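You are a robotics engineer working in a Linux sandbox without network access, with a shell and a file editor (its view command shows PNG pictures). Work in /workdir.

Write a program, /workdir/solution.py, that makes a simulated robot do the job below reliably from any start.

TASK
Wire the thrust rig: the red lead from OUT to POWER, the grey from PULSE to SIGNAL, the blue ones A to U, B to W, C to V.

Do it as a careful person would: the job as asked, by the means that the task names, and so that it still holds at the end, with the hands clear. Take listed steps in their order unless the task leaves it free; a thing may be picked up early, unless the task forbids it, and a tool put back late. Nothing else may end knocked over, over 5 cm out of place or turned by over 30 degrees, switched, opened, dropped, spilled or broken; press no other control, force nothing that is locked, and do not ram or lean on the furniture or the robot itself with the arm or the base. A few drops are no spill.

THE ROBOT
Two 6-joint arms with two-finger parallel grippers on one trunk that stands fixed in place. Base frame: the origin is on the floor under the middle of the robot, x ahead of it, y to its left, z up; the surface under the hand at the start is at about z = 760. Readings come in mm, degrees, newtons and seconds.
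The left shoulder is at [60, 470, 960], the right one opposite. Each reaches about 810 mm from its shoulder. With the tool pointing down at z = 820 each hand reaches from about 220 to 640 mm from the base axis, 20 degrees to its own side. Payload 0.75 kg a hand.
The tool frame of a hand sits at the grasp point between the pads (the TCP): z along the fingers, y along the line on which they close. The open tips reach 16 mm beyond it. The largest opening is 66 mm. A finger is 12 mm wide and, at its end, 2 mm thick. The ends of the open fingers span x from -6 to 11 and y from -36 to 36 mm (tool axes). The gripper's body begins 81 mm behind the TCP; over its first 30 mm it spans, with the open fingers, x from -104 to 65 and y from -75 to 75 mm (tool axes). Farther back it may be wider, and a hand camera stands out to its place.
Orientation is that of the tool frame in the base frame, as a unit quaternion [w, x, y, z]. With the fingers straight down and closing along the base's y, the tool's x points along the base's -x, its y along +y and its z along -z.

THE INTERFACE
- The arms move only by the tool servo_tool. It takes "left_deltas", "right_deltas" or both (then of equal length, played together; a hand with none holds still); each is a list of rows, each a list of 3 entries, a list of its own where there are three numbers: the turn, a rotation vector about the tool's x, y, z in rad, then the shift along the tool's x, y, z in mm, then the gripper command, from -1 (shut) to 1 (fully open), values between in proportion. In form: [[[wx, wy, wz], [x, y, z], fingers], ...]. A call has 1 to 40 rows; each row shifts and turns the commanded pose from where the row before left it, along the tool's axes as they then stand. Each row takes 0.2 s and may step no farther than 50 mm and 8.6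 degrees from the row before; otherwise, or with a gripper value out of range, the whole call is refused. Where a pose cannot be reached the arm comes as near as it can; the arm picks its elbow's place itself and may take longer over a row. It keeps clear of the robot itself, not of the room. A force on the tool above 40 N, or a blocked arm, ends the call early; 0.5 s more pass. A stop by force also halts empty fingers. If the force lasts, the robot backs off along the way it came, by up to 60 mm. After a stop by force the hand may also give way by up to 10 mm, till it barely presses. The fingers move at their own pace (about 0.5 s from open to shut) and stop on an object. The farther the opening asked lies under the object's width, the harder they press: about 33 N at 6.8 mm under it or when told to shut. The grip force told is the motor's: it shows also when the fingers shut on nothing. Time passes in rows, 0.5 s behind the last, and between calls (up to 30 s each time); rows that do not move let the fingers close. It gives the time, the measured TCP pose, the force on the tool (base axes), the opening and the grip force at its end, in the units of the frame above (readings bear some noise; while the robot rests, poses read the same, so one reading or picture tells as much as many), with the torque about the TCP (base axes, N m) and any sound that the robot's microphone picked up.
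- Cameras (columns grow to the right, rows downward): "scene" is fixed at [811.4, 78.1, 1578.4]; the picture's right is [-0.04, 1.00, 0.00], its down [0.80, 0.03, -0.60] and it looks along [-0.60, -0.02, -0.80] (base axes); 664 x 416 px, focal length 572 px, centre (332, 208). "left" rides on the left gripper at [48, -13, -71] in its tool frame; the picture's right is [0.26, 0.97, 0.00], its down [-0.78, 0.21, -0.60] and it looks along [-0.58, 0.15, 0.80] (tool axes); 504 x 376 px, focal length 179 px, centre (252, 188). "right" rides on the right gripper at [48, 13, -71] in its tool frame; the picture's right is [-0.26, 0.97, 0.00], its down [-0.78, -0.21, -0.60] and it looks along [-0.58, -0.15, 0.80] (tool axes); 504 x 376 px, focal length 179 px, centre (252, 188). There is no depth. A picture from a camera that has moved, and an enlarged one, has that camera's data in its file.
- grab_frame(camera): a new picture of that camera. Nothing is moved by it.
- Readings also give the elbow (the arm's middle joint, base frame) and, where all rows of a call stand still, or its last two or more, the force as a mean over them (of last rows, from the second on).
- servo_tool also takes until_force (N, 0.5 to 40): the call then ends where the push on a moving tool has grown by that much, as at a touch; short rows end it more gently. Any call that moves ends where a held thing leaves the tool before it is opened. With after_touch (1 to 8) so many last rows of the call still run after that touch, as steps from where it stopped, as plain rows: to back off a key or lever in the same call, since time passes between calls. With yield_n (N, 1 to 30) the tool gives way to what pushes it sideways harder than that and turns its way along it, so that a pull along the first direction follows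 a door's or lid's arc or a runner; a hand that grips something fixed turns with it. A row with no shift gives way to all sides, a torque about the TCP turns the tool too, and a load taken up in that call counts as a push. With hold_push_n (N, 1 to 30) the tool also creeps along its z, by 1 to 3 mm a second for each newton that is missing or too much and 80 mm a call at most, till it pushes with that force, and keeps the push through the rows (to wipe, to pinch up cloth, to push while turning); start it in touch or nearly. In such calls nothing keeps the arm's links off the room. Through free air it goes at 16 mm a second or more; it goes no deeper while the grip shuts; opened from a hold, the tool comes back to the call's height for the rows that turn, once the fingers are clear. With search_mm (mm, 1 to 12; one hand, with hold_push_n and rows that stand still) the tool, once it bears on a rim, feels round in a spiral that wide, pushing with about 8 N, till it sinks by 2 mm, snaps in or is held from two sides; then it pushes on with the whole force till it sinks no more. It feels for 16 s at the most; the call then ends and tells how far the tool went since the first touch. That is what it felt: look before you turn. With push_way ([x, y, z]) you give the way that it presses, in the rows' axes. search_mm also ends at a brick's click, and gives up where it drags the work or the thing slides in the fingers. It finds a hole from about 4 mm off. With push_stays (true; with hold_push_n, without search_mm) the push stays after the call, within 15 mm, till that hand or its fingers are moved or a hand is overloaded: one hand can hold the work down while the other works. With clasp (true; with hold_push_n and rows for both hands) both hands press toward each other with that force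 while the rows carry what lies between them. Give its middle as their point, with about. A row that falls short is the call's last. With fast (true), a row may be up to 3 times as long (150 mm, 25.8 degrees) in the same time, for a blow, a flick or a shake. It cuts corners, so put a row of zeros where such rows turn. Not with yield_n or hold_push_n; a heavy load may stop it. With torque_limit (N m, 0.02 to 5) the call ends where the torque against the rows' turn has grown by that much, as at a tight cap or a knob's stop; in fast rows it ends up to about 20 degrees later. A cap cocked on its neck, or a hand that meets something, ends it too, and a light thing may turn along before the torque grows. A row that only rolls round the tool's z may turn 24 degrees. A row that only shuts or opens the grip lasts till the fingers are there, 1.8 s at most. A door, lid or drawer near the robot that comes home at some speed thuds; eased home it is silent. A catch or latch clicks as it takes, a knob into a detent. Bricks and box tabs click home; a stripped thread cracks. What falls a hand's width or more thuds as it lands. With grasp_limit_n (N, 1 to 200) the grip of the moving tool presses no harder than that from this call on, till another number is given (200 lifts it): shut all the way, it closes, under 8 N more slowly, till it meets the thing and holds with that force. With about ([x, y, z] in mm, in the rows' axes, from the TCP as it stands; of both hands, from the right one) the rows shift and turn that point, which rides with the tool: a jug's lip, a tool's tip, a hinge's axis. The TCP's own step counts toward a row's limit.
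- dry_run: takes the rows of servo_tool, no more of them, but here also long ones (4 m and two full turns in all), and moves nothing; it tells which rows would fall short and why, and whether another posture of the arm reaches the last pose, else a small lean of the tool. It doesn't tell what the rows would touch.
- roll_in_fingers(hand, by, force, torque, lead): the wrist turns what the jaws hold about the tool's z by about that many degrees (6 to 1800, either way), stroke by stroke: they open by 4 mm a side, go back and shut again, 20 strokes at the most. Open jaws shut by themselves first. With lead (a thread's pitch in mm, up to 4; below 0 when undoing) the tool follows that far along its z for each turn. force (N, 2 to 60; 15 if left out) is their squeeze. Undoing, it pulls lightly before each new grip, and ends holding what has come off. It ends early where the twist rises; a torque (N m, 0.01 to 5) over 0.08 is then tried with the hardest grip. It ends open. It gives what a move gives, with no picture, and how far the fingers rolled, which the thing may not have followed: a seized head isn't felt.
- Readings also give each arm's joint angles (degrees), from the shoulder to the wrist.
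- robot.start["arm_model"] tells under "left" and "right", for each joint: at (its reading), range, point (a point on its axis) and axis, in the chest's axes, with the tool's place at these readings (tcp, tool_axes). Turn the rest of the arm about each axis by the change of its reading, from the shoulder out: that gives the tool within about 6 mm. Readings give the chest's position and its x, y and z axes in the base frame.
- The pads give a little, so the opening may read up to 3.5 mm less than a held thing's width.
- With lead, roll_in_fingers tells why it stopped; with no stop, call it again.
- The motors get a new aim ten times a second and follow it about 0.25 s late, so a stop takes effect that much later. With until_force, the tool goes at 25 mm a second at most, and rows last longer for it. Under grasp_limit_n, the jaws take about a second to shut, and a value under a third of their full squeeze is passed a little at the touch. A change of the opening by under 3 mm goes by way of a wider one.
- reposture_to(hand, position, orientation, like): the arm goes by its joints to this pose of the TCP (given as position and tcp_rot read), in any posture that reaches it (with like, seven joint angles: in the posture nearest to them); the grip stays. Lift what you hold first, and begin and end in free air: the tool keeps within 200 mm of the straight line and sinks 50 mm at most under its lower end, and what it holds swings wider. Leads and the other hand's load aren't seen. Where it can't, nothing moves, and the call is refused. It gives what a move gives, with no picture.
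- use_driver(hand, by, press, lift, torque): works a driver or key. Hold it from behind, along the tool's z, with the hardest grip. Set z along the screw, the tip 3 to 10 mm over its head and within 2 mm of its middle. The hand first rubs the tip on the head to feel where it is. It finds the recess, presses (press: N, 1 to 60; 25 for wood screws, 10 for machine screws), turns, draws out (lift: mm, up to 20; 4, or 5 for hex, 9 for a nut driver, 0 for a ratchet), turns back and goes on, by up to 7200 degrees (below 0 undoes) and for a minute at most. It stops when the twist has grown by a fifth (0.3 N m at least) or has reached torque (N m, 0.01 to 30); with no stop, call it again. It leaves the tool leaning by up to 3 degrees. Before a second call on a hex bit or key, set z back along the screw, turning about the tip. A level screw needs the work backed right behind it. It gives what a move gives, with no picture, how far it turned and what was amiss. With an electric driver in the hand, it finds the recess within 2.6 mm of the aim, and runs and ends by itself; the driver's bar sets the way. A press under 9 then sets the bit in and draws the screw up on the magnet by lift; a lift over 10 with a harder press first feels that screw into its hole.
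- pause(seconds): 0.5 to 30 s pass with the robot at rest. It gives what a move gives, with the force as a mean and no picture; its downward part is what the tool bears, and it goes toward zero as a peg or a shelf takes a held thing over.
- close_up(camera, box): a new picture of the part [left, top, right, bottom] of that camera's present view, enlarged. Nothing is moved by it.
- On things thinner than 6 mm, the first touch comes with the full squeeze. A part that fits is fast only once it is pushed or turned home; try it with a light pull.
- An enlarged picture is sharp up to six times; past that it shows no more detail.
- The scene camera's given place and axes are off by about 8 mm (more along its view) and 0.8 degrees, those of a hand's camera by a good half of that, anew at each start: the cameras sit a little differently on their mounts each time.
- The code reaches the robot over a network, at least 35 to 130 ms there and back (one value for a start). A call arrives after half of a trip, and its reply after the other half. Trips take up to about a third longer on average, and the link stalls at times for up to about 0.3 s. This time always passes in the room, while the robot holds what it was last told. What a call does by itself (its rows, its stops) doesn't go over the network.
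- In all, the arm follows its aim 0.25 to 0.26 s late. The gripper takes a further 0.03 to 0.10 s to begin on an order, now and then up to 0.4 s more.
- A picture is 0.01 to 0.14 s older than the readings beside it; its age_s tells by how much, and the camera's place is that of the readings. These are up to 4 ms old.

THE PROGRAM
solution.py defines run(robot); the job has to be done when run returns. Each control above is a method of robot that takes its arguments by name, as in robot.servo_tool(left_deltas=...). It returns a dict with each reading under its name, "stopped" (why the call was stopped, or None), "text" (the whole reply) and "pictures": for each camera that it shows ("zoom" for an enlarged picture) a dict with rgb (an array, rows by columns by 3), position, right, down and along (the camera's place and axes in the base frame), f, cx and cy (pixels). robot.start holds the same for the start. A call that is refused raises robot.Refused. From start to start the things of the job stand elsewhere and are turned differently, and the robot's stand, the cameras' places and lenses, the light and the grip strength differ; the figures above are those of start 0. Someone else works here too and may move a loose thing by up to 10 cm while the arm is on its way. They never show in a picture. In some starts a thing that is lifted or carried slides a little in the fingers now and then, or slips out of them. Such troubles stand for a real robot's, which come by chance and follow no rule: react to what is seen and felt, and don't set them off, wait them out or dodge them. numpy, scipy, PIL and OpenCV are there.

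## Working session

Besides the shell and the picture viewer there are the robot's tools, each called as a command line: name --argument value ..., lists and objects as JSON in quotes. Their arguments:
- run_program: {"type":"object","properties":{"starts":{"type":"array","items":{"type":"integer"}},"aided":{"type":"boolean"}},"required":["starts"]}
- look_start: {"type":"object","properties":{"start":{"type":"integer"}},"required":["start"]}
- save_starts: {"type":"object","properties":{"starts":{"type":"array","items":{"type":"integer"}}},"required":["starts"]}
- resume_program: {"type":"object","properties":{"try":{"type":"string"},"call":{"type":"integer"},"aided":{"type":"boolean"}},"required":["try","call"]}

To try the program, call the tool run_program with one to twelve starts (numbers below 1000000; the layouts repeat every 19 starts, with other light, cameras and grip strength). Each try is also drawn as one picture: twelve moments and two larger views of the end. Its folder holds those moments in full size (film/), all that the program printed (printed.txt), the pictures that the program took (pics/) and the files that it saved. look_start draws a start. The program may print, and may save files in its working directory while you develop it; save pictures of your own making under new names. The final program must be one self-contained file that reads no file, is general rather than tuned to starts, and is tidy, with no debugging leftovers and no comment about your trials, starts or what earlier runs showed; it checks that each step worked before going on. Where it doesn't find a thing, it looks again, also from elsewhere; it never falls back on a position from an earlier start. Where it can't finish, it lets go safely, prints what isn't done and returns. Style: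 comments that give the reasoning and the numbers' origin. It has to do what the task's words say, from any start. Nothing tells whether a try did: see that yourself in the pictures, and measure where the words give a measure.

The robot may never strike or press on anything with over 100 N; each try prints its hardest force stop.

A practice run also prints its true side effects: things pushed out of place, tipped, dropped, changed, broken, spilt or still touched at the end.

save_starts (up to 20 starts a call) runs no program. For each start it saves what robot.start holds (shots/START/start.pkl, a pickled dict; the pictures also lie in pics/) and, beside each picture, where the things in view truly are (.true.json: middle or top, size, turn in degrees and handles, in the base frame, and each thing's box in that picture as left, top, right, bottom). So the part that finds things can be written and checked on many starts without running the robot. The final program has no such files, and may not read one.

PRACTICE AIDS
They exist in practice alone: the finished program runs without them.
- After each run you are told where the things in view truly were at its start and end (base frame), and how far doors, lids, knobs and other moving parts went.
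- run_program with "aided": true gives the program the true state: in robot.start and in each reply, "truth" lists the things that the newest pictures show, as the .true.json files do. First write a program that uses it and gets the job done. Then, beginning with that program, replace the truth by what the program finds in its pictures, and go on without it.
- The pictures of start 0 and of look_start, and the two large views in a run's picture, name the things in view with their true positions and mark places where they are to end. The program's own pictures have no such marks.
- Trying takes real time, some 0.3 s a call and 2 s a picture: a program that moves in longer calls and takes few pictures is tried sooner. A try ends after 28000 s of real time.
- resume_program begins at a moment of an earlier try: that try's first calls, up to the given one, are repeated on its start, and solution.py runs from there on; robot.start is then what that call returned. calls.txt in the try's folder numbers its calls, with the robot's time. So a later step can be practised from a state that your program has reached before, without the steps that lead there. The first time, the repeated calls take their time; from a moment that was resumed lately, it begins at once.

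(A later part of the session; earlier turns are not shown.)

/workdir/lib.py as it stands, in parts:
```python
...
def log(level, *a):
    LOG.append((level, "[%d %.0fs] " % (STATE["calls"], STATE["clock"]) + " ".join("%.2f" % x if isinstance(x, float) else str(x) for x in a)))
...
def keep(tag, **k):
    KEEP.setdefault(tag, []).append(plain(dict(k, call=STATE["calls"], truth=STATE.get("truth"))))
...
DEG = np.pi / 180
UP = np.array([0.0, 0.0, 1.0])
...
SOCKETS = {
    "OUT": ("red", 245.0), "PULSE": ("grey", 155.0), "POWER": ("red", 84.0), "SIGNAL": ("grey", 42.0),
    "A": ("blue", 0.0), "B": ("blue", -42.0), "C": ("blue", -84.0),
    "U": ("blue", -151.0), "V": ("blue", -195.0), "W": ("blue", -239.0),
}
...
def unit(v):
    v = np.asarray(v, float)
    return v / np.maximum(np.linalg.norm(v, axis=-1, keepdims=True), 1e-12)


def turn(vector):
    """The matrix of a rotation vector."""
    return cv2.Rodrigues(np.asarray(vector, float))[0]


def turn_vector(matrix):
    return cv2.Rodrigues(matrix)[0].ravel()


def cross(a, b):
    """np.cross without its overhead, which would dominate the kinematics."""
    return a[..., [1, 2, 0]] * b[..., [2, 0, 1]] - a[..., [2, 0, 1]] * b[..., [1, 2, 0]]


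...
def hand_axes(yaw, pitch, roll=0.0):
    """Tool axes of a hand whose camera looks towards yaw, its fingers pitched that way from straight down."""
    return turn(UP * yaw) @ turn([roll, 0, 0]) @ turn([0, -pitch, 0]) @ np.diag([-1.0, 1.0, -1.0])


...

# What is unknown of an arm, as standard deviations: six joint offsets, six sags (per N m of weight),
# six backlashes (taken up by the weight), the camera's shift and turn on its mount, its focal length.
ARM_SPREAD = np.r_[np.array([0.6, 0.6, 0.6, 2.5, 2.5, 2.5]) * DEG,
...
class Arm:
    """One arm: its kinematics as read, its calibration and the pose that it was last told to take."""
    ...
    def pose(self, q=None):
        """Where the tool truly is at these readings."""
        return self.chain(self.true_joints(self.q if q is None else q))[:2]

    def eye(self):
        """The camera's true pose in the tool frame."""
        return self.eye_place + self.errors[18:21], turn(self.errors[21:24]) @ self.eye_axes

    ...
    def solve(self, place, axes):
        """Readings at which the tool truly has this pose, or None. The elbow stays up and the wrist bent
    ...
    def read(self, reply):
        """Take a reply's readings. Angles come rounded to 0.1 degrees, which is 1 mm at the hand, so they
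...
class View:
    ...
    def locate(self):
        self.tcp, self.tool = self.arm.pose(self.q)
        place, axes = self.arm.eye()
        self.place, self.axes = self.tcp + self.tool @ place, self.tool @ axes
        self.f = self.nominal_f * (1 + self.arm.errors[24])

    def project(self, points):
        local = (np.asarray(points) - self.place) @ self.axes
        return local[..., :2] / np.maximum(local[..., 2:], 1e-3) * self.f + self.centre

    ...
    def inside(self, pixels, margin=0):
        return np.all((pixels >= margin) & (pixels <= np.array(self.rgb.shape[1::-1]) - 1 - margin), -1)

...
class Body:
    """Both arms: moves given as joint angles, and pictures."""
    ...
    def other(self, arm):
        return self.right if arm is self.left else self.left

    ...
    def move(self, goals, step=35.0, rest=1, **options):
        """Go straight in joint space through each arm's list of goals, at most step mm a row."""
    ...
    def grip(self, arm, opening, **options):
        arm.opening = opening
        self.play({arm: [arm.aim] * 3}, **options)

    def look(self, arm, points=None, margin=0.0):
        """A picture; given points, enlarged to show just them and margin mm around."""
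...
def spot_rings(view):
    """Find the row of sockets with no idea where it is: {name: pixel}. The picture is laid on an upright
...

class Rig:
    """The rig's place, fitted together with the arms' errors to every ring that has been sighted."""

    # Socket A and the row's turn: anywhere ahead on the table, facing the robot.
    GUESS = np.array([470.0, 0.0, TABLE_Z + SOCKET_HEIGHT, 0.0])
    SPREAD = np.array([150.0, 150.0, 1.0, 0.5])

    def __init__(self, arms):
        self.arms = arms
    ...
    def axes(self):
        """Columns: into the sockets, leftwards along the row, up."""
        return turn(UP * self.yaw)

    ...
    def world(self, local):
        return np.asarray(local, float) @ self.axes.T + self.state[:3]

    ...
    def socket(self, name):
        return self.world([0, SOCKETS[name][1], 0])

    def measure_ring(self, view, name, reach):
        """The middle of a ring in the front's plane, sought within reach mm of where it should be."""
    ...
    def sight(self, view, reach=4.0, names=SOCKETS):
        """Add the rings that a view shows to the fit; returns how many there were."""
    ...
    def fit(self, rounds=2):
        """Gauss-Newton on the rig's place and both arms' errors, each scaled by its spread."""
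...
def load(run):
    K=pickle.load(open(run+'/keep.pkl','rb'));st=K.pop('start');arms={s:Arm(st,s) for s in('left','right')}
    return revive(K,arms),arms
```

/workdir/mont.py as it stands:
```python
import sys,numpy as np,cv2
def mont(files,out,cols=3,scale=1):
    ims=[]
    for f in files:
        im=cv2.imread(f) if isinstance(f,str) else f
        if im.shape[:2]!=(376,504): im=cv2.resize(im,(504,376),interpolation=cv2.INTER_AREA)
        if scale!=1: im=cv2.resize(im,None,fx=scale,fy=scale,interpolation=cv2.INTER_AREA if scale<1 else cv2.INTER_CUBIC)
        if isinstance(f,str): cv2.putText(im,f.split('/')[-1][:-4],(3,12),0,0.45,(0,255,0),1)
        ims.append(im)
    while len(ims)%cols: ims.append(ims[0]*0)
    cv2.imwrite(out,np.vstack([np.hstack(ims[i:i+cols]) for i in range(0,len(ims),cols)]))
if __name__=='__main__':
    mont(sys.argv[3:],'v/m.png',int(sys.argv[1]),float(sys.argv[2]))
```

View /workdir/v/m.png

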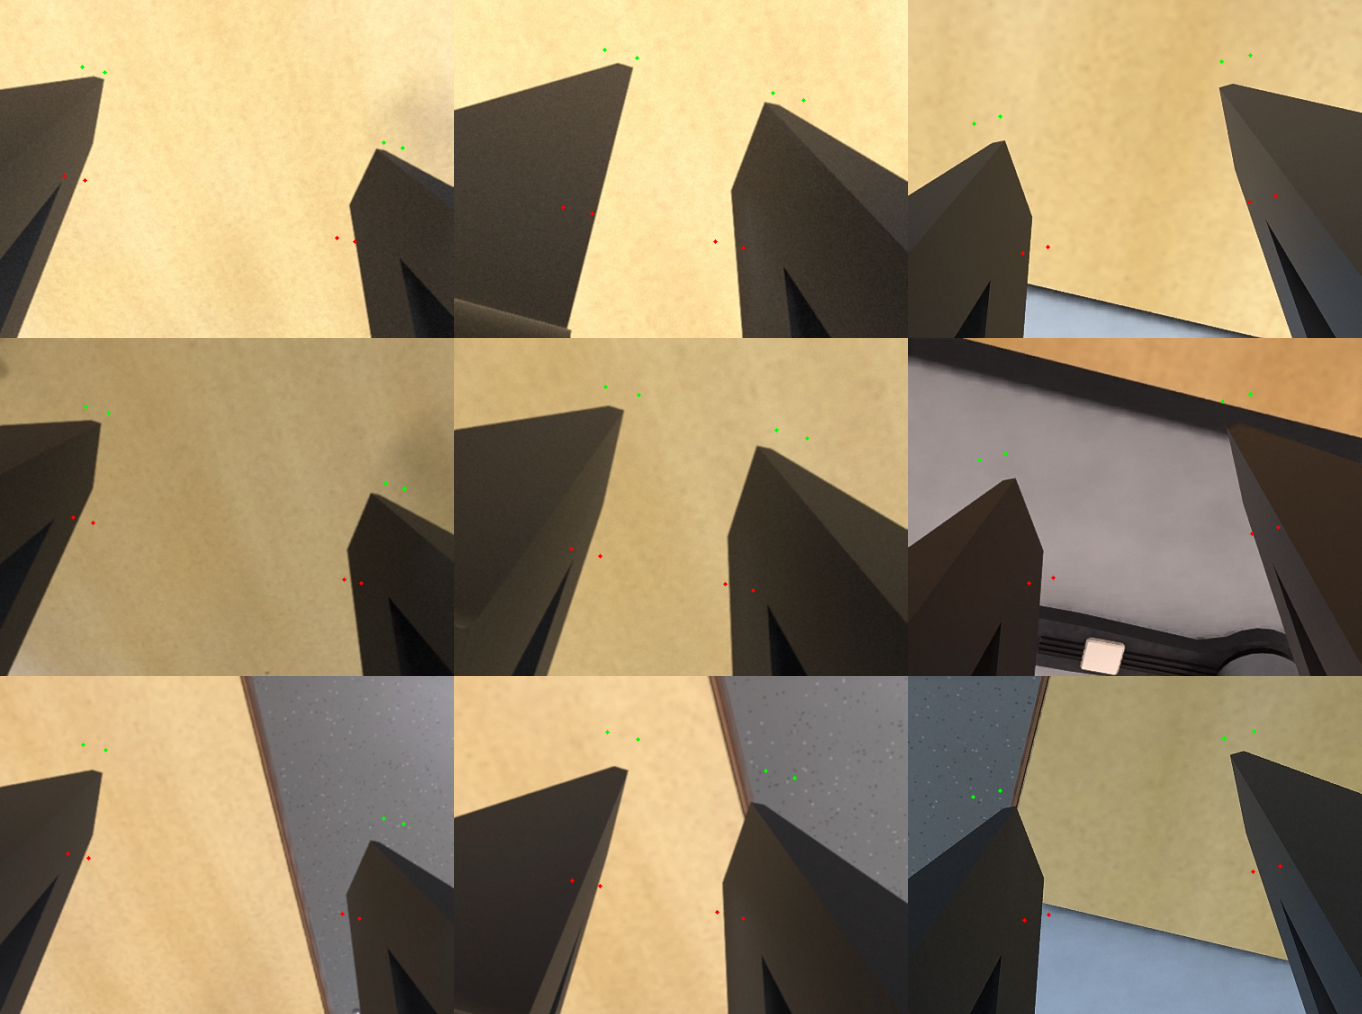

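```bash
cd /workdir
python3 - <<'EOF'
from lib import *
st=pickle.load(open('shots/7/start.pkl','rb'))
a=Arm(st,'left')
for p,y,pt in (([300,150,930],-10,55),([330,170,960],-10,50),([330,170,950],0,55)):
    q=a.solve(p,hand_axes(y*DEG,pt*DEG));print(None if q is None else q/DEG)
import json
for i in range(19):
    T={}
    for c in ['scene','left','right']:
        for t in json.load(open(f'shots/{i}/pics/000_{c}.true.json'))['things']:T[(t['name'],tuple(t['centre']))]=t
    sp=[k[1] for k in T if k[0]=='sponge'][0];A=np.array(sp[:2])-[155,-15]
    print(i,A,[(k[0][0],)+tuple(int(x) for x in k[1][:2]-A) for k in T if 'plug' in k[0] and k[1][0]-A[0]>-45])
EOF
cat > exp/surv.py <<'EOF'
def run(robot):
    body=Body(robot);rig=Rig(body.arms)
    body.move({a:a.solve([330,a.sign*170,960],hand_axes(-a.sign*10*DEG,50*DEG)) for a in body.arms},rest=2)
    for a in body.arms:
        v=body.look(a,[[470,a.sign*y,794] for y in(-130,330)]);px=spot_rings(v);log(0,a.side,list(px));keep('first',v=v)
        if px: rig.sightings.append((v,px,1.0))
    rig.fit(8);log(0,rig.state)
    park=lambda a:a.solve([250,a.sign*400,980],hand_axes(0,10*DEG))
    for a in body.arms:
        body.move({body.other(a):park(body.other(a))})
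        for n,(y,az,el,d,roll) in enumerate(((130,0,35,230,0),(190,35,35,210,0),(200,-5,35,150,25),(150,-50,35,200,-10),(60,-45,25,230,10),(20,-15,50,190,-20),(60,0,30,160,0),(100,45,30,220,10))):
            T=rig.world([0,a.sign*y,0]);R=hand_axes(a.sign*az*DEG,(90-el-17)*DEG);dirn=turn(UP*a.sign*az*DEG)@[np.cos(el*DEG),0,-np.sin(el*DEG)]
            R=turn(dirn*a.sign*roll*DEG)@R;q=a.solve(T-dirn*d-R@a.eye()[0],R)
            if q is None:log(0,'unreach',a.side,n);continue
            body.move({a:q},rest=2)
            c=T-dirn*d;S=np.array([rig.socket(s) for s in SOCKETS]);S=S[(unit(S-c)@rig.axes[:,0]>.4)&(unit(S-c)@dirn>.8)]
            v=body.look(a,S,16);m=rig.sight(v,16 if n<4 else 8);log(0,a.side,n,len(S),m,v.f,rig.state,rig.misses[-1]*200)
            keep('cal',v=v)
        for x,y,yaw in((-130,10,0),(-170,130,0),(-110,250,0),(-110,370,0)):
            R=hand_axes(-a.sign*40*DEG,-10*DEG);q=a.solve(rig.world([x,a.sign*y,230])-R@a.eye()[0],R)
            if q is None:
                R=hand_axes(-a.sign*50*DEG,10*DEG);q=a.solve(rig.world([x-20,a.sign*(y+30),220])-R@a.eye()[0],R)
            if q is None:log(0,'unreach top',a.side,y);continue
            body.move({a:q},rest=2);keep('top',v=body.look(a,rig.world([[-120+i*100,a.sign*y+j*100,-34] for i,j in((1,0),(-1,0),(0,1),(0,-1))]),15))
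            if y==250:
                for w in(24,66):
                    body.grip(a,w);tcp,tool=a.pose();keep('fing',v=body.look(a,[tcp+tool@[3,s*w/2,12] for s in(-1,1)],12))
    keep('end',rig=rig.state,errors={a.side:a.errors for a in body.arms})
    print(rig.state,np.median(rig.misses)*200)
EOF
python3 build.py exp/surv.py
```

```text
[ 74.86   5.21 128.86 -77.02  49.51 121.17]
[ 66.42  -1.23 126.38 -66.11  44.23 102.35]
[ 70.47   4.98 124.07 -70.47  54.95 116.57]
0 [420.  40.] [('r', -35, 339), ('b', -40, -154)]Traceback (most recent call last):
  File "<stdin>", line 11, in <module>
IndexError: list index out of range
```

run_program --starts '[3,6,8,10,13,14]' --aided true

```text
start 3: the program ran to its end; ended at 72 s after 55 calls; force stops 0; side effects: none; picture: runs/008_start3/film.png
truly, at the start (base frame, mm): red rig lead middle [429.0, 234.0, 762.0]; red rig plug middle [451.0, 331.0, 766.0], turned 77.0 degrees; red rig plug middle [490.0, 320.0, 766.0], turned -5.0 degrees; grey rig lead middle [326.0, 179.0, 762.0]; grey rig plug middle [302.0, 283.0, 766.0], turned 77.0 degrees; grey rig plug middle [342.0, 285.0, 766.0], turned 104.0 degrees; blue rig lead middle [407.0, -106.0, 762.0]; blue rig plug middle [384.0, -12.0, 766.0], turned 74.0 degrees; blue rig plug middle [424.0, -9.0, 766.0], turned 33.0 degrees; blue rig lead middle [441.0, -265.0, 762.0]; blue rig plug middle [397.0, -169.0, 766.0], turned 70.0 degrees; blue rig plug middle [435.0, -160.0, 766.0], turned 144.0 degrees; blue rig lead middle [352.0, -188.0, 762.0]; blue rig plug middle [311.0, -90.0, 766.0], turned 84.0 degrees; blue rig plug middle [351.0, -82.0, 766.0], turned -15.0 degrees; sponge middle [625.0, -25.0, 769.0]
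truly, at the end (base frame, mm): red rig lead middle [429.0, 234.0, 762.0]; red rig plug middle [451.0, 331.0, 766.0], turned 77.0 degrees; red rig plug middle [490.0, 320.0, 766.0], turned -5.0 degrees; grey rig lead middle [326.0, 179.0, 762.0]; grey rig plug middle [302.0, 283.0, 766.0], turned 77.0 degrees; grey rig plug middle [342.0, 285.0, 766.0], turned 104.0 degrees; blue rig lead middle [407.0, -106.0, 762.0]; blue rig plug middle [384.0, -12.0, 766.0], turned 74.0 degrees; blue rig plug middle [424.0, -9.0, 766.0], turned 33.0 degrees; blue rig lead middle [441.0, -265.0, 762.0]; blue rig plug middle [397.0, -169.0, 766.0], turned 70.0 degrees; blue rig plug middle [435.0, -160.0, 766.0], turned 144.0 degrees; blue rig lead middle [352.0, -188.0, 762.0]; blue rig plug middle [311.0, -90.0, 766.0], turned 84.0 degrees; blue rig plug middle [351.0, -82.0, 766.0], turned -15.0 degrees; motor arm middle [383.0, -554.0, 754.0], turned 2.0 degrees
truly, parts that move: fourth motor turns from 0 (shut) to 360 (open) degrees: 0 at the start, 0 to 0 on the way, 0 at the end; transmitter bind button slides from 0 (shut) to 2 (open) mm: -0 at the start, -0 to -0 on the way, -0 at the end
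[471.35  -9.   795.79   0.  ] 0.12192285341892611

start 6: the program ran to its end; ended at 72 s after 55 calls; force stops 0; side effects: none; picture: runs/008_start6/film.png
truly, at the start (base frame, mm): red rig lead middle [417.0, 243.0, 762.0]; red rig plug middle [388.0, 343.0, 766.0], turned 115.0 degrees; red rig plug middle [428.0, 346.0, 766.0], turned 83.0 degrees; grey rig lead middle [295.0, 160.0, 762.0]; grey rig plug middle [331.0, 261.0, 766.0], turned 30.0 degrees; grey rig plug middle [366.0, 240.0, 766.0], turned 38.0 degrees; blue rig lead middle [394.0, -76.0, 772.0]; blue rig plug middle [358.0, 1.0, 766.0], turned 91.0 degrees; blue rig plug middle [397.0, -7.0, 766.0], turned 135.0 degrees; blue rig lead middle [407.0, -210.0, 762.0]; blue rig plug middle [385.0, -106.0, 766.0], turned 71.0 degrees; blue rig plug middle [425.0, -106.0, 766.0], turned 95.0 degrees; blue rig lead middle [305.0, -156.0, 762.0]; blue rig plug middle [313.0, -50.0, 766.0], turned 57.0 degrees; blue rig plug middle [351.0, -61.0, 766.0], turned 67.0 degrees
truly, at the end (base frame, mm): red rig lead middle [417.0, 243.0, 762.0]; red rig plug middle [388.0, 343.0, 766.0], turned 115.0 degrees; red rig plug middle [428.0, 346.0, 766.0], turned 83.0 degrees; grey rig lead middle [295.0, 160.0, 762.0]; grey rig plug middle [331.0, 261.0, 766.0], turned 30.0 degrees; grey rig plug middle [366.0, 240.0, 766.0], turned 38.0 degrees; blue rig lead middle [394.0, -76.0, 772.0]; blue rig plug middle [358.0, 1.0, 766.0], turned 91.0 degrees; blue rig plug middle [397.0, -7.0, 766.0], turned 135.0 degrees; blue rig lead middle [407.0, -210.0, 762.0]; blue rig plug middle [385.0, -106.0, 766.0], turned 71.0 degrees; blue rig plug middle [425.0, -106.0, 766.0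], turned 95.0 degrees; blue rig lead middle [305.0, -156.0, 762.0]; blue rig plug middle [313.0, -50.0, 766.0], turned 57.0 degrees; blue rig plug middle [351.0, -61.0, 766.0], turned 67.0 degrees; motor arm middle [383.0, -504.0, 754.0], turned 2.0 degrees
truly, parts that move: transmitter bind button slides from 0 (shut) to 2 (open) mm: -0 at the start, -0 to -0 on the way, -0 at the end
[473.16  36.9  794.85  -0.  ] 0.13952790567069906

start 8: the program ran to its end; ended at 74 s after 55 calls; force stops 0; side effects: none; picture: runs/008_start8/film.png
truly, at the start (base frame, mm): red rig lead middle [443.0, 115.0, 762.0]; red rig plug middle [393.0, 199.0, 766.0], turned 141.0 degrees; red rig plug middle [427.0, 221.0, 766.0], turned 115.0 degrees; grey rig lead middle [343.0, 194.0, 762.0]; grey rig plug middle [324.0, 298.0, 766.0], turned 74.0 degrees; grey rig plug middle [364.0, 298.0, 766.0], turned 101.0 degrees; blue rig lead middle [412.0, -117.0, 768.0]; blue rig plug middle [391.0, -49.0, 766.0], turned 28.0 degrees; blue rig plug middle [429.0, -37.0, 766.0], turned -46.0 degrees; blue rig lead middle [398.0, -252.0, 762.0]; blue rig plug middle [400.0, -146.0, 766.0], turned 89.0 degrees; blue rig plug middle [439.0, -155.0, 766.0], turned 72.0 degrees; blue rig lead middle [389.0, -320.0, 763.0]; blue rig plug middle [284.0, -279.0, 766.0], turned 165.0 degrees; blue rig plug middle [368.0, -206.0, 767.0], turned -66.0 degrees; transmitter bind button middle [674.0, 107.0, 802.0], slid to -0.0 (shut 0.0, open 2.0)
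truly, at the end (base frame, mm): red rig lead middle [443.0, 115.0, 762.0]; red rig plug middle [393.0, 199.0, 766.0], turned 141.0 degrees; red rig plug middle [427.0, 221.0, 766.0], turned 115.0 degrees; grey rig lead middle [343.0, 194.0, 762.0]; grey rig plug middle [324.0, 298.0, 766.0], turned 74.0 degrees; grey rig plug middle [364.0, 298.0, 766.0], turned 101.0 degrees; blue rig lead middle [412.0, -117.0, 768.0]; blue rig plug middle [391.0, -49.0, 766.0], turned 28.0 degrees; blue rig plug middle [429.0, -37.0, 766.0], turned -46.0 degrees; blue rig lead middle [398.0, -252.0, 762.0]; blue rig plug middle [400.0, -146.0, 766.0], turned 89.0 degrees; blue rig plug middle [439.0, -155.0, 766.0], turned 72.0 degrees; blue rig lead middle [389.0, -320.0, 763.0]; blue rig plug middle [284.0, -279.0, 766.0], turned 165.0 degrees; blue rig plug middle [368.0, -206.0, 767.0], turned -66.0 degrees; motor arm middle [383.0, -554.0, 754.0], turned 2.0 degrees
truly, parts that move: transmitter bind button slides from 0 (shut) to 2 (open) mm: -0 at the start, -0 to -0 on the way, -0 at the end; fourth motor turns from 0 (shut) to 360 (open) degrees: 0 at the start, 0 to 0 on the way, 0 at the end
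[468.97  -9.31 793.76   0.  ] 0.0551523030399303

start 10: the program ran to its end; ended at 9 s after 6 calls; force stops 0; side effects: none; picture: runs/008_start10/film.png
truly, at the start (base frame, mm): red rig lead middle [332.0, 237.0, 762.0]; red rig plug middle [335.0, 341.0, 766.0], turned 79.0 degrees; red rig plug middle [374.0, 332.0, 766.0], turned -23.0 degrees; grey rig lead middle [343.0, 313.0, 768.0]; grey rig plug middle [270.0, 389.0, 766.0], turned 154.0 degrees; grey rig plug middle [307.0, 405.0, 766.0], turned -7.0 degrees; blue rig lead middle [347.0, 35.0, 762.0]; blue rig plug middle [337.0, 140.0, 766.0], turned 67.0 degrees; blue rig plug middle [377.0, 136.0, 766.0], turned 99.0 degrees; blue rig lead middle [300.0, -114.0, 762.0]; blue rig plug middle [259.0, -17.0, 766.0], turned 87.0 degrees; blue rig plug middle [298.0, -9.0, 766.0], turned 113.0 degrees; blue rig lead middle [293.0, -183.0, 763.0]; blue rig plug middle [251.0, -86.0, 766.0], turned 32.0 degrees; blue rig plug middle [290.0, -77.0, 766.0], turned -54.0 degrees; sponge middle [575.0, 25.0, 769.0]
truly, at the end (base frame, mm): red rig lead middle [332.0, 237.0, 762.0]; red rig plug middle [335.0, 341.0, 766.0], turned 79.0 degrees; red rig plug middle [374.0, 332.0, 766.0], turned -23.0 degrees; grey rig lead middle [343.0, 313.0, 768.0]; grey rig plug middle [270.0, 389.0, 766.0], turned 154.0 degrees; grey rig plug middle [307.0, 405.0, 766.0], turned -7.0 degrees; blue rig lead middle [347.0, 35.0, 762.0]; blue rig plug middle [337.0, 140.0, 766.0], turned 67.0 degrees; blue rig plug middle [377.0, 136.0, 766.0], turned 99.0 degrees; blue rig lead middle [300.0, -114.0, 762.0]; blue rig plug middle [259.0, -17.0, 766.0], turned 87.0 degrees; blue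 rig plug middle [298.0, -9.0, 766.0], turned 113.0 degrees; blue rig lead middle [293.0, -183.0, 763.0]; blue rig plug middle [251.0, -86.0, 766.0], turned 32.0 degrees; blue rig plug middle [290.0, -77.0, 766.0], turned -54.0 degrees; transmitter bind button middle [624.0, 157.0, 802.0], slid to -0.0 (shut 0.0, open 2.0)
truly, parts that move: transmitter bind button slides from 0 (shut) to 2 (open) mm: -0 at the start, -0 to -0 on the way, -0 at the end
Traceback (most recent call last):
  File "solution.py", line 566, in run
    try:_run(Spy(robot))
        ~~~~^^^^^^^^^^^^
  File "solution.py", line 549, in run
    v=body.look(a,S,16);m=rig.sight(v,16 if n<4 else 8);log(0,a.side,n,len(S),m,v.f,rig.state,rig.misses[-1]*200)
                                                                                              ~~~~~~~~~~^^^^
IndexError: list index out of range

start 13: the program ran to its end; ended at 65 s after 53 calls; force stops 0; side effects: none; picture: runs/008_start13/film.png
truly, at the start (base frame, mm): red rig lead middle [410.0, 221.0, 763.0]; red rig plug middle [409.0, 292.0, 766.0], turned 121.0 degrees; red rig plug middle [443.0, 313.0, 766.0], turned 68.0 degrees; grey rig lead middle [308.0, 81.0, 762.0]; grey rig plug middle [263.0, 174.0, 766.0], turned 112.0 degrees; grey rig plug middle [300.0, 189.0, 766.0], turned 114.0 degrees; blue rig lead middle [386.0, -80.0, 762.0]; blue rig plug middle [337.0, 12.0, 766.0], turned 113.0 degrees; blue rig plug middle [375.0, 26.0, 766.0], turned 112.0 degrees; blue rig lead middle [324.0, -203.0, 767.0]; blue rig plug middle [273.0, -110.0, 766.0], turned 113.0 degrees; blue rig plug middle [312.0, -105.0, 766.0], turned 27.0 degrees; blue rig lead middle [269.0, -283.0, 762.0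]; blue rig plug middle [287.0, -179.0, 766.0], turned 57.0 degrees; blue rig plug middle [325.0, -193.0, 766.0], turned 14.0 degrees; fourth propeller nut middle [555.0, 328.0, 869.0], turned -90.0 degrees
truly, at the end (base frame, mm): red rig lead middle [410.0, 221.0, 763.0]; red rig plug middle [409.0, 292.0, 766.0], turned 121.0 degrees; red rig plug middle [443.0, 313.0, 766.0], turned 68.0 degrees; grey rig lead middle [308.0, 81.0, 762.0]; grey rig plug middle [263.0, 174.0, 766.0], turned 112.0 degrees; grey rig plug middle [300.0, 189.0, 766.0], turned 114.0 degrees; blue rig lead middle [386.0, -80.0, 762.0]; blue rig plug middle [337.0, 12.0, 766.0], turned 113.0 degrees; blue rig plug middle [375.0, 26.0, 766.0], turned 112.0 degrees; blue rig lead middle [324.0, -203.0, 767.0]; blue rig plug middle [273.0, -110.0, 766.0], turned 113.0 degrees; blue rig plug middle [312.0, -105.0, 766.0], turned 27.0 degrees; blue rig lead middle [269.0, -283.0, 762.0]; blue rig plug middle [287.0, -179.0, 766.0], turned 57.0 degrees; blue rig plug middle [325.0, -193.0, 766.0], turned 14.0 degrees; motor arm middle [333.0, -604.0, 754.0], turned 2.0 degrees
truly, parts that move: transmitter bind button slides from 0 (shut) to 2 (open) mm: -0 at the start, -0 to -0 on the way, -0 at the end
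[418.65 -60.51 795.01  -0.  ] 0.08236913092534895

start 14: the program ran to its end; ended at 66 s after 53 calls; force stops 0; side effects: none; picture: runs/008_start14/film.png
truly, at the start (base frame, mm): red rig lead middle [542.0, 258.0, 811.0]; red rig plug middle [498.0, 307.0, 766.0], turned 86.0 degrees; red rig plug middle [535.0, 322.0, 766.0], turned 155.0 degrees; grey rig lead middle [421.0, 173.0, 762.0]; grey rig plug middle [356.0, 257.0, 766.0], turned 102.0 degrees; grey rig plug middle [392.0, 275.0, 766.0], turned 129.0 degrees; blue rig lead middle [448.0, -101.0, 762.0]; blue rig plug middle [389.0, -26.0, 766.0], turned 162.0 degrees; blue rig plug middle [425.0, -9.0, 766.0], turned 75.0 degrees; blue rig lead middle [474.0, -254.0, 762.0]; blue rig plug middle [444.0, -152.0, 766.0], turned 74.0 degrees; blue rig plug middle [484.0, -149.0, 766.0], turned 134.0 degrees; blue rig lead middle [343.0, -237.0, 762.0]; blue rig plug middle [367.0, -134.0, 766.0], turned 35.0 degrees; blue rig plug middle [404.0, -151.0, 766.0], turned 56.0 degrees
truly, at the end (base frame, mm): red rig lead middle [542.0, 258.0, 811.0]; red rig plug middle [498.0, 307.0, 766.0], turned 86.0 degrees; red rig plug middle [535.0, 322.0, 766.0], turned 155.0 degrees; grey rig lead middle [421.0, 173.0, 762.0]; grey rig plug middle [356.0, 257.0, 766.0], turned 102.0 degrees; grey rig plug middle [392.0, 275.0, 766.0], turned 129.0 degrees; blue rig lead middle [448.0, -101.0, 762.0]; blue rig plug middle [389.0, -26.0, 766.0], turned 162.0 degrees; blue rig plug middle [425.0, -9.0, 766.0], turned 75.0 degrees; blue rig lead middle [474.0, -254.0, 762.0]; blue rig plug middle [444.0, -152.0, 766.0], turned 74.0 degrees; blue rig plug middle [484.0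, -149.0, 766.0], turned 134.0 degrees; blue rig lead middle [343.0, -237.0, 762.0]; blue rig plug middle [367.0, -134.0, 766.0], turned 35.0 degrees; blue rig plug middle [404.0, -151.0, 766.0], turned 56.0 degrees; motor arm middle [433.0, -554.0, 754.0], turned 2.0 degrees
truly, parts that move: transmitter bind button slides from 0 (shut) to 2 (open) mm: -0 at the start, -0 to -0 on the way, -0 at the end; fourth motor turns from 0 (shut) to 360 (open) degrees: 0 at the start, 0 to 0 on the way, 0 at the end
[520.32 -12.08 794.22  -0.01] 0.08619859151933217
```

```bash
cd /workdir; for s in 3 6 8 10 13 14; do head -2 runs/008_start$s/log.txt; grep -E "unreach|REPLY" runs/008_start$s/log.txt; done; python3 - <<'EOF'
from lib import *
from mont import mont
ims=[]
K,arms=load('runs/008_start10');ims+=[e['v'].rgb[...,::-1] for e in K['first']]
for s,ii in((6,(0,1)),(13,(4,)),(14,(2,))):
    K,arms=load(f'runs/008_start{s}');ims+=[K['top'][i]['v'].rgb[...,::-1] for i in ii]
mont(ims,'v/m.png',3,0.9)
EOF
```

```text
0 [2 3s] left ['A', 'B', 'C', 'SIGNAL', 'POWER', 'PULSE', 'OUT']
0 [3 3s] right ['A', 'B', 'C', 'SIGNAL', 'POWER', 'U', 'V', 'W']
0 [12 17s] unreach left 4
0 [16 23s] unreach left 7
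0 [37 51s] unreach right 4
0 [2 3s] left ['A', 'B', 'C', 'SIGNAL', 'POWER', 'U', 'PULSE', 'OUT']
0 [3 3s] right ['A', 'B', 'C', 'SIGNAL', 'POWER', 'U', 'V', 'W']
0 [12 17s] unreach left 4
0 [39 53s] unreach right 4
0 [43 59s] unreach right 7
0 [2 3s] left ['A', 'B', 'C', 'SIGNAL', 'POWER', 'PULSE', 'OUT']
0 [3 3s] right ['A', 'B', 'C', 'SIGNAL', 'POWER', 'U', 'V', 'W']
0 [12 18s] unreach left 4
0 [16 24s] unreach left 7
0 [37 52s] unreach right 4
0 [2 3s] left []
0 [3 3s] right []
0 [2 3s] left []
0 [3 3s] right ['A', 'B', 'C', 'SIGNAL', 'POWER', 'U', 'V']
0 [10 14s] unreach left 3
0 [10 14s] unreach left 4
0 [14 18s] unreach left 7
0 [35 44s] unreach right 4
0 [2 3s] left ['A', 'B', 'C', 'SIGNAL', 'POWER', 'U', 'PULSE', 'OUT']
0 [3 3s] right ['A', 'B', 'C', 'SIGNAL', 'POWER', 'U', 'V', 'W', 'PULSE']
0 [12 17s] unreach left 4
0 [16 22s] unreach left 7
0 [37 49s] unreach right 4
0 [41 54s] unreach right 7
```

View /workdir/v/m.png

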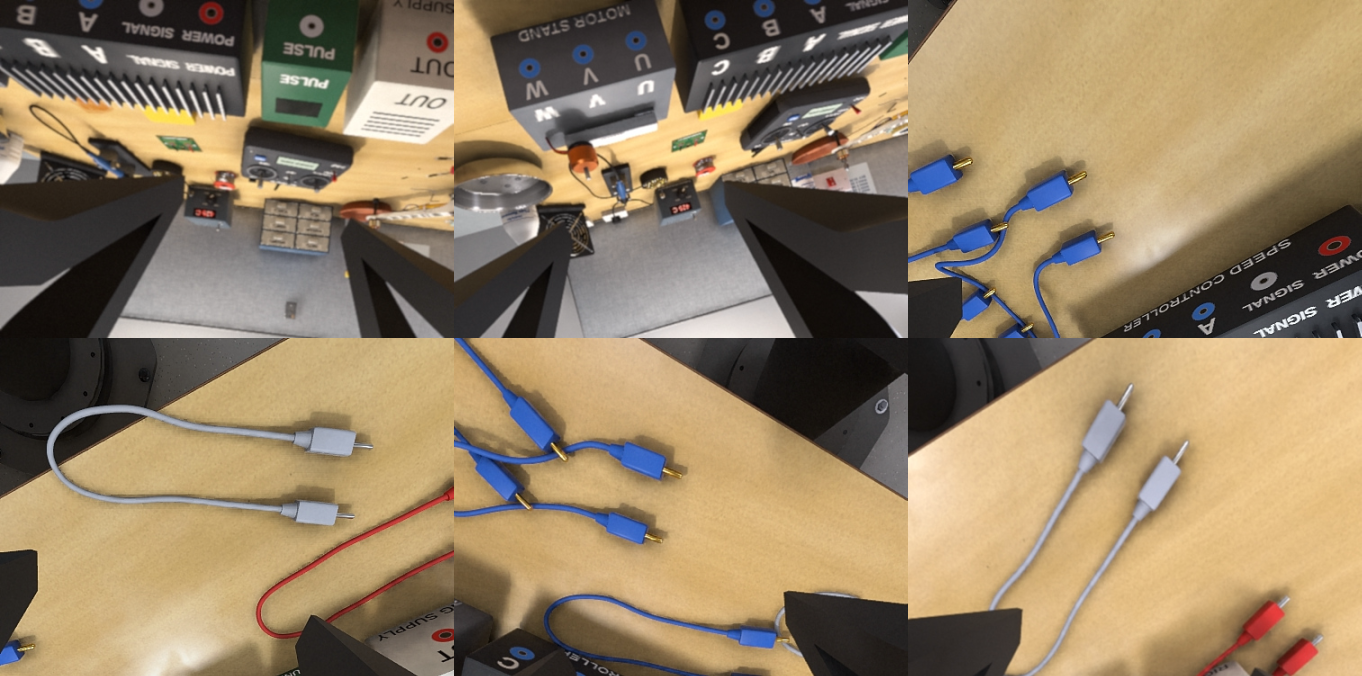

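```bash
cd /workdir; cat > src/40_plug.py <<'EOF'
# ---------------------------------------------------------------------------------------------------
# Plugs in pictures
# ---------------------------------------------------------------------------------------------------

# A plug, measured in enlarged pictures. Its frame sits in the middle of the shoulder that comes to lie
# against the box, x along the pin. Behind the square body a round boot leads into the cable.
BODY_LENGTH = 24.0
BODY_HALF = 6.5
BOOT_LENGTH = 9.0
PIN_LENGTH = {"red": 12.0, "grey": 16.0, "blue": 14.0}


def plug_solids(length=BODY_LENGTH, half=BODY_HALF, bevel=0.9, boot=BOOT_LENGTH, thick=4.3, thin=3.0):
    """Corner points of the plug's two convex parts, the body and the boot."""
    signs = np.array(list(itertools.product((-1, 1), repeat=3)))
    body = [signs * (np.array([length / 2, half, half]) - bevel * (1 - face)) for face in np.eye(3)]
    around = np.arange(12) * 30 * DEG
    rims = [np.column_stack([np.full(12, x), radius * np.cos(around), radius * np.sin(around)])
            for x, radius in ((-length, thick), (-length - boot, thin))]
    return np.vstack(body) - [length / 2, 0, 0], np.vstack(rims)


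SOLIDS = plug_solids()


def ramp(value, zero, one):
    return np.clip((value - zero) / (one - zero), 0, 1)


def likeness(rgb, colour):
    """From 0 to 1, how much each pixel looks like a lead of this colour. Ratios of the channels are used
    since exposure varies: blue to red is about 0.55 on the wood, 1.05 on grey and over 2 on blue."""
    r, g, b = np.moveaxis(np.log(np.asarray(rgb, np.float32) + 8), -1, 0)
    if colour == "red":
        return ramp(r - g, 0.45, 0.7) * ramp(g - b, 0.55, 0.35)
    if colour == "blue":
        return ramp(b - r, 0.3, 0.55) * ramp(b - g, 0.1, 0.25)
    return (ramp(b - r, -0.33, -0.17) * ramp(b - r, 0.42, 0.28) * ramp(np.abs(g - (r + b) / 2), 0.2, 0.1)
            * ramp(g, np.log(55), np.log(85)))


class Plug:
    """A plug's pose. support is the share of its outline that the pictures bore out."""

    def __init__(self, colour, place, axes, support=0.0):
        self.colour, self.place, self.axes, self.support = colour, np.array(place, float), np.array(axes), support

    def at(self, along):
        return self.place + np.multiply.outer(along, self.axes[:, 0])

    @property
    def middle(self):
        return self.at(-BODY_LENGTH / 2)

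    @property
    def tip(self):
        return self.at(PIN_LENGTH[self.colour])

    @property
    def tail(self):
        return self.at(-BODY_LENGTH - BOOT_LENGTH)

    @property
    def heading(self):
        return np.arctan2(self.axes[1, 0], self.axes[0, 0])

    def outline(self, view):
        """Points every millimetre along the silhouette in a view, and its outward normals in the picture."""
        solids = [solid @ self.axes.T + self.place for solid in SOLIDS]
        hulls = []
        for solid in solids:
            corners = solid[cv2.convexHull(view.project(solid).astype(np.float32), returnPoints=False).ravel()]
            pixels = view.project(corners)
            sides = np.roll(pixels, -1, 0) - pixels
            hulls.append((corners, pixels, np.linalg.norm(sides, axis=1), unit(sides[:, ::-1] * [1, -1])))
        scale = view.f / max((self.middle - view.place) @ view.axes[:, 2], 10.0)
        points, normals = [], []
        for (corners, _, lengths, outwards), (_, other, _, other_outwards) in zip(hulls, hulls[::-1]):
            ends = np.cumsum(lengths)
            marks = np.arange(scale / 2, min(ends[-1], 200 * scale), scale)
            side = np.searchsorted(ends, marks)
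            back = ((ends[side] - marks) / lengths[side])[:, None]
            along = back * corners[side] + (1 - back) * np.roll(corners, -1, 0)[side]
            free = ((view.project(along)[:, None] - other) * other_outwards).sum(2).max(1) > 0.7 * scale
            points.append(along[free])
            normals.append(outwards[side][free])
        return np.vstack(points), np.vstack(normals), scale


def find_edges(view, colour, points, normals, scale, reach):
    """For each outline point, how many mm outwards the plug's colour ends, and how clearly (0 to 1)."""
    steps = np.arange(-reach - 1.2, reach + 1.21, 0.15)
    pixels = view.project(points)[:, None] + normals[:, None] * (steps * scale)[:, None]
    along = normals[:, None, ::-1] * [1, -1] * 0.35 * scale
    seen = np.mean([cv2.remap(view.rgb, (pixels + k * along).astype(np.float32), None, cv2.INTER_LINEAR,
                              borderMode=cv2.BORDER_REPLICATE) for k in (-1, 0, 1)], 0)
    seen = ndimage.gaussian_filter1d(seen, 1.5, axis=1)
    like = likeness(seen, colour)
    change = np.linalg.norm(np.sqrt(seen[:, 10:-6]) - np.sqrt(seen[:, 6:-10]), axis=2)
    inner, outer = np.maximum(like[:, :-16], like[:, 3:-13]), like[:, 16:]
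    strength = change * inner * (1 - (0.6 if colour == "grey" else 0.9) * outer)
    steps = steps[8:-8]
    best = (strength * np.exp(-0.5 * (steps / reach) ** 2)).argmax(1)
    rows = np.arange(len(best))
    near = np.clip(best[:, None] + np.arange(-3, 4), 0, len(steps) - 1)
    weights = strength[rows[:, None], near] ** 2 + 1e-9
    clear = ramp(strength[rows, best], 0.15, 0.6) * view.inside(pixels[:, len(steps) // 2], 3)
    return (steps[near] * weights).sum(1) / weights.sum(1), clear


def fit_plug(guess, views, spread, reaches=(4, 3, 2, 1.5, 1, 1), hidden=None):
    """Pull a plug's outline onto the edges in the views. spread tells how far the guess may be off: along
    the plug's axes at its middle (mm), then about them (degrees). hidden(view, points) marks covered points."""
    plug = Plug(guess.colour, guess.place, guess.axes)
    stiffness = 1 / (np.array(spread) * ([1] * 3 + [DEG] * 3)) ** 2
    for reach in reaches:
        moved = np.r_[guess.axes.T @ (plug.middle - guess.middle), turn_vector(guess.axes.T @ plug.axes)]
        normal, pull, borne = np.diag(stiffness), -stiffness * moved, []
        for view in views:
            points, normals, scale = plug.outline(view)
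            shown = view.inside(view.project(points), 3)
            if hidden:
                shown &= ~hidden(view, points)
            if shown.sum() < 8:
                continue
            points, normals = points[shown], normals[shown]
            offsets, clear = find_edges(view, plug.colour, points, normals, scale, reach)
            slopes = np.column_stack([((view.project(points + 0.1 * axis) - view.project(points)) * normals).sum(1)
                                      for axis in guess.axes.T]) / (0.1 * scale)
            jac = np.hstack([slopes, cross((points - plug.middle) @ guess.axes, slopes)])
            weights = clear / (1 + (offsets / (0.35 * reach)) ** 2) / 0.5 ** 2
            normal += (jac.T * weights) @ jac
            pull = pull + (jac.T * weights) @ offsets
            borne.extend(clear * (np.abs(offsets) < 0.6))
        step = np.linalg.solve(normal, pull)
        middle = plug.middle + guess.axes @ step[:3]
        plug.axes = turn(guess.axes @ step[3:]) @ plug.axes
        plug.place = middle + plug.axes[:, 0] * BODY_LENGTH / 2
        plug.support = float(np.sum(borne) / max(len(borne), 30))
    return plug


def lying_plug(colour, middle, heading):
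    axes = turn(UP * heading)
    return Plug(colour, middle + axes[:, 0] * BODY_LENGTH / 2, axes)
EOF
python3 build.py exp/surv.py; cat > exp/dims.py <<'EOF'
import sys;sys.path.insert(0,'.')
import lib
from lib import *
from mont import mont
P=[]
for s in (3,6,8,13,14):
    K,arms=load(f'runs/008_start{s}')
    for a in arms: arms[a].errors=K['end'][0]['errors'][a]
    T={(t['name'],tuple(t['centre'])) for e in K['top'] for t in (e['truth'] if isinstance(e['truth'],list) else e['truth']['things']) if 'plug' in t['name']}
    V=[e['v'] for e in K['top']]
    for v in V:v.locate()
    for n,c in sorted(T):
        c=np.array(c);col=n.split()[0];vs=[v for v in V if v.inside(v.project(c),30) and (unit(c-v.place)@v.tool)[0]>-.3]
        if not vs:continue
        best=max((fit_plug(lying_plug(col,c-7*np.array([np.cos(h),np.sin(h),0]),h),vs,[5,5,2,3,3,20]) for h in np.arange(0,360,30)*DEG),key=lambda p:p.support)
        print(s,col,len(vs),'%.2f'%best.support,(best.middle-c)@best.axes,round(best.heading/DEG),best.axes[2,:2]/DEG) if s in(6,13) else 0
        if best.support>.7:P+=[(fit_plug(best,[v],[5,5,.1,1,1,20]),v) for v in vs]
d=np.array([24,6.5,.9,9,4.3,3.])
def cost(d):
    lib.SOLIDS=plug_solids(*d);c=[]
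    for p,v in P[::2]:
        p=fit_plug(p,[v],[5,5,.1,1,1,20],(1.5,1));o,cl=find_edges(v,p.colour,*p.outline(v),1.5);c+=list(1-cl*np.exp(-(o/.5)**2))
    return np.mean(c)
for st in(.6,.3,.15):
    for j in range(6):
        for _ in range(3):
            c=[cost(d+np.eye(6)[j]*st*k) for k in(-1,0,1)];d[j]+=st*(np.argmin(c)-1)
            if np.argmin(c)==1:break
    print(d,min(c))
EOF
time python3 exp/dims.py
```

```text
6 blue 1 0.88 [-9.23 -3.77 -1.65] 75 [ 2.01 -4.21]
6 blue 2 0.72 [-7.87 -4.99 -1.21] 77 [-6.7  -6.73]
6 blue 2 0.70 [-7.39 -4.63 -1.53] 78 [-5.17 -8.11]
6 grey 2 0.44 [-6.87 -5.18  0.96] 55 [-2.65  1.95]
6 grey 2 0.96 [-7.51 -3.95  1.62] 59 [-2.76 -1.44]
6 red 1 0.92 [-7.56 -3.92 -0.58] 94 [-2.31 -3.92]
6 red 1 0.95 [-8.13 -3.26  1.8 ] 94 [-1.84 -4.82]
13 blue 2 0.87 [-6.71  1.05  1.45] 97 [-1.33  4.01]
13 blue 2 0.80 [-6.31  0.07  1.88] 69 [ 0.92 -9.25]
13 blue 2 0.88 [-7.19 -0.27  1.21] 96 [ 0.86 -6.07]
13 blue 1 0.74 [-7.34  0.97 -0.09] 68 [-1.71 -8.38]
13 blue 1 0.93 [-6.71  0.31  1.76] 112 [ 4.6  -8.78]
13 blue 1 0.91 [-7.26 -0.01  0.33] 108 [-3.35 -7.33]
13 grey 2 0.89 [-6.51  0.58 -3.2 ] 113 [-1.84  0.46]
13 grey 2 0.86 [-6.55  0.54 -2.08] 113 [-1.17 -0.76]
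13 red 1 0.91 [-4.68  0.06 -0.46] 122 [ -1.16 -12.97]
[24.6  6.5  0.9  9.   4.3  3. ] 0.26596671780088554
[24.6  6.5  1.2  9.   4.6  2.7] 0.25532830498248904
[25.05  6.5   1.2   9.    4.6   2.7 ] 0.25075573553463854
real	0m17.976s
user	0m17.816s
sys	0m0.164s
```

```bash
cd /workdir; python3 - <<'EOF'
import re
s=open('src/40_plug.py').read()
s=s.replace('BODY_LENGTH = 24.0','BODY_LENGTH = 25.0').replace('"red": 12.0, "grey": 16.0, "blue": 14.0','"red": 11.0, "grey": 15.0, "blue": 13.0').replace('bevel=0.9','bevel=1.1').replace('thick=4.3, thin=3.0','thick=4.5, thin=2.9')
open('src/40_plug.py','w').write(s)
s=open('src/30_rig.py').read()
s=s.replace('''class Rig:''','''def finger_corners(view):
    """Pixels of the corner of each fingertip that stands out most against the bright table, or None."""
    value = cv2.GaussianBlur(view.rgb.max(2), (0, 0), 1.0)
    level = cv2.threshold(value, 0, 255, cv2.THRESH_OTSU)[0]
    labels = ndimage.label(ndimage.binary_opening(value < 0.9 * level))[0]
    corners = []
    for side in (-1, 1):
        tip = FINGER_CORNER * [1, side, 1] + [0, side * view.width / 2, 0]
        corner, within, beyond = view.project(
            view.tcp + (tip + [[0, 0, 0], [-6, 7 * side, -12], [3, -3 * side, 0]]) @ view.tool.T)
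        if not view.inside(within) or not labels[int(within[1]), int(within[0])]:
            return None
        finger = np.argwhere(labels == labels[int(within[1]), int(within[0])])[:, ::-1]
        out = finger @ unit(beyond - corner)
        corners.append(finger[out > out.max() - 0.8].mean(0))
        if np.linalg.norm(corners[-1] - corner) > 1.3 * np.linalg.norm(beyond - corner):
            return None
    return np.array(corners)


class Rig:''')
open('src/30_rig.py','w').write(s)
s=open('src/20_arm.py').read()
s=s.replace('''
# What is unknown''','''FINGER_CORNER = np.array([7.0, 0.0, 16.0])  # of a shut finger's tip, on the camera's side (tool frame)

# What is unknown''')
open('src/20_arm.py','w').write(s)
EOF
python3 build.py exp/surv.py; python3 - <<'EOF'
from lib import *
from scipy.optimize import least_squares
for r in ('007_start7','007_start0','008_start3','008_start6','008_start8','008_start13','008_start14'):
    K,arms=load('runs/'+r)
    rig=Rig((arms['left'],arms['right']));st={'7':(470,-10),'0':(420,40)}.get(r[9:]) 
    if st:
        rig.state[:2]=st
        for e in K['first']: e['v'].locate();px=spot_rings(e['v']);rig.sightings+=[(e['v'],px,1.)]*bool(px)
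        rig.fit(8)
        for i,e in enumerate(K['cal'][::2]): e['v'].locate();rig.sight(e['v'],16)
    else:
        rig.state=K['end'][0]['rig']
        for a in arms: arms[a].errors=K['end'][0]['errors'][a]
    rig.sightings=[]
    for e in K['cal']:
        v=e['v'];v.locate();f={n:rig.measure_ring(v,n,3) for n in SOCKETS};px={n:v.project(m) for n,m in f.items() if m is not None}
        if px:rig.sightings.append((v,px,.15))
    rig.fit(4)
    for sd in arms:
        O=[]
        for e in K['fing']:
            v=e['v'];v.locate()
            if v.side==sd and v.f>200 and v.width>20:
                c=finger_corners(v)
                if c is not None:O.append((v,c))
        if not O:print(r,sd,'none');continue
        f=lambda x:np.concatenate([((v.project(v.tcp+np.array([[x[0],s*(v.width/2+x[3])+x[1],x[2]] for s in(-1,1)])@v.tool.T)-c)*95/v.f).ravel() for v,c in O])
        x=least_squares(f,[7,0,16,0]);i=4+25*(sd=='right');print(r,sd,len(O),x.x,np.std(x.fun).round(2),np.sqrt(np.diag(rig.cov))[i+18:i+21],arms[sd].errors[18:21],arms[sd].errors[21:24]/DEG,arms[sd].errors[24]*100//.01/100)
EOF
```

```text
007_start7 left 2 [ 9.5   0.11 16.94  0.11] 0.05 [0.17 0.32 0.17] [-4.35 -3.48  3.33] [0.53 0.16 0.01] 0.03
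007_start7 right none
007_start0 left 3 [ 9.29 -0.72 16.69  0.07] 0.1 [0.12 0.31 0.16] [-5.58  3.43  0.52] [-0.08  0.06 -0.03] -0.03
007_start0 right none
008_start3 left 1 [-196.05   92.07  402.58   55.06] 0.1 [0.4  0.46 0.56] [ 4.81 -7.28  2.86] [0.05 0.05 0.01] -0.15
008_start3 right none
008_start6 left none
008_start6 right none
008_start8 left 1 [-434.03  148.64 1081.68  131.76] 0.06 [0.41 0.47 0.58] [  0.47  -0.9  -11.2 ] [-0.58 -0.59 -0.01] -0.34
008_start8 right none
008_start13 left none
008_start13 right none
008_start14 left 1 [-37.53  14.77 114.85  13.18] 0.08 [0.57 0.7  0.71] [ 1.84  0.32 -1.96] [-0.19 -0.29  0.  ] 0.02
008_start14 right none
```

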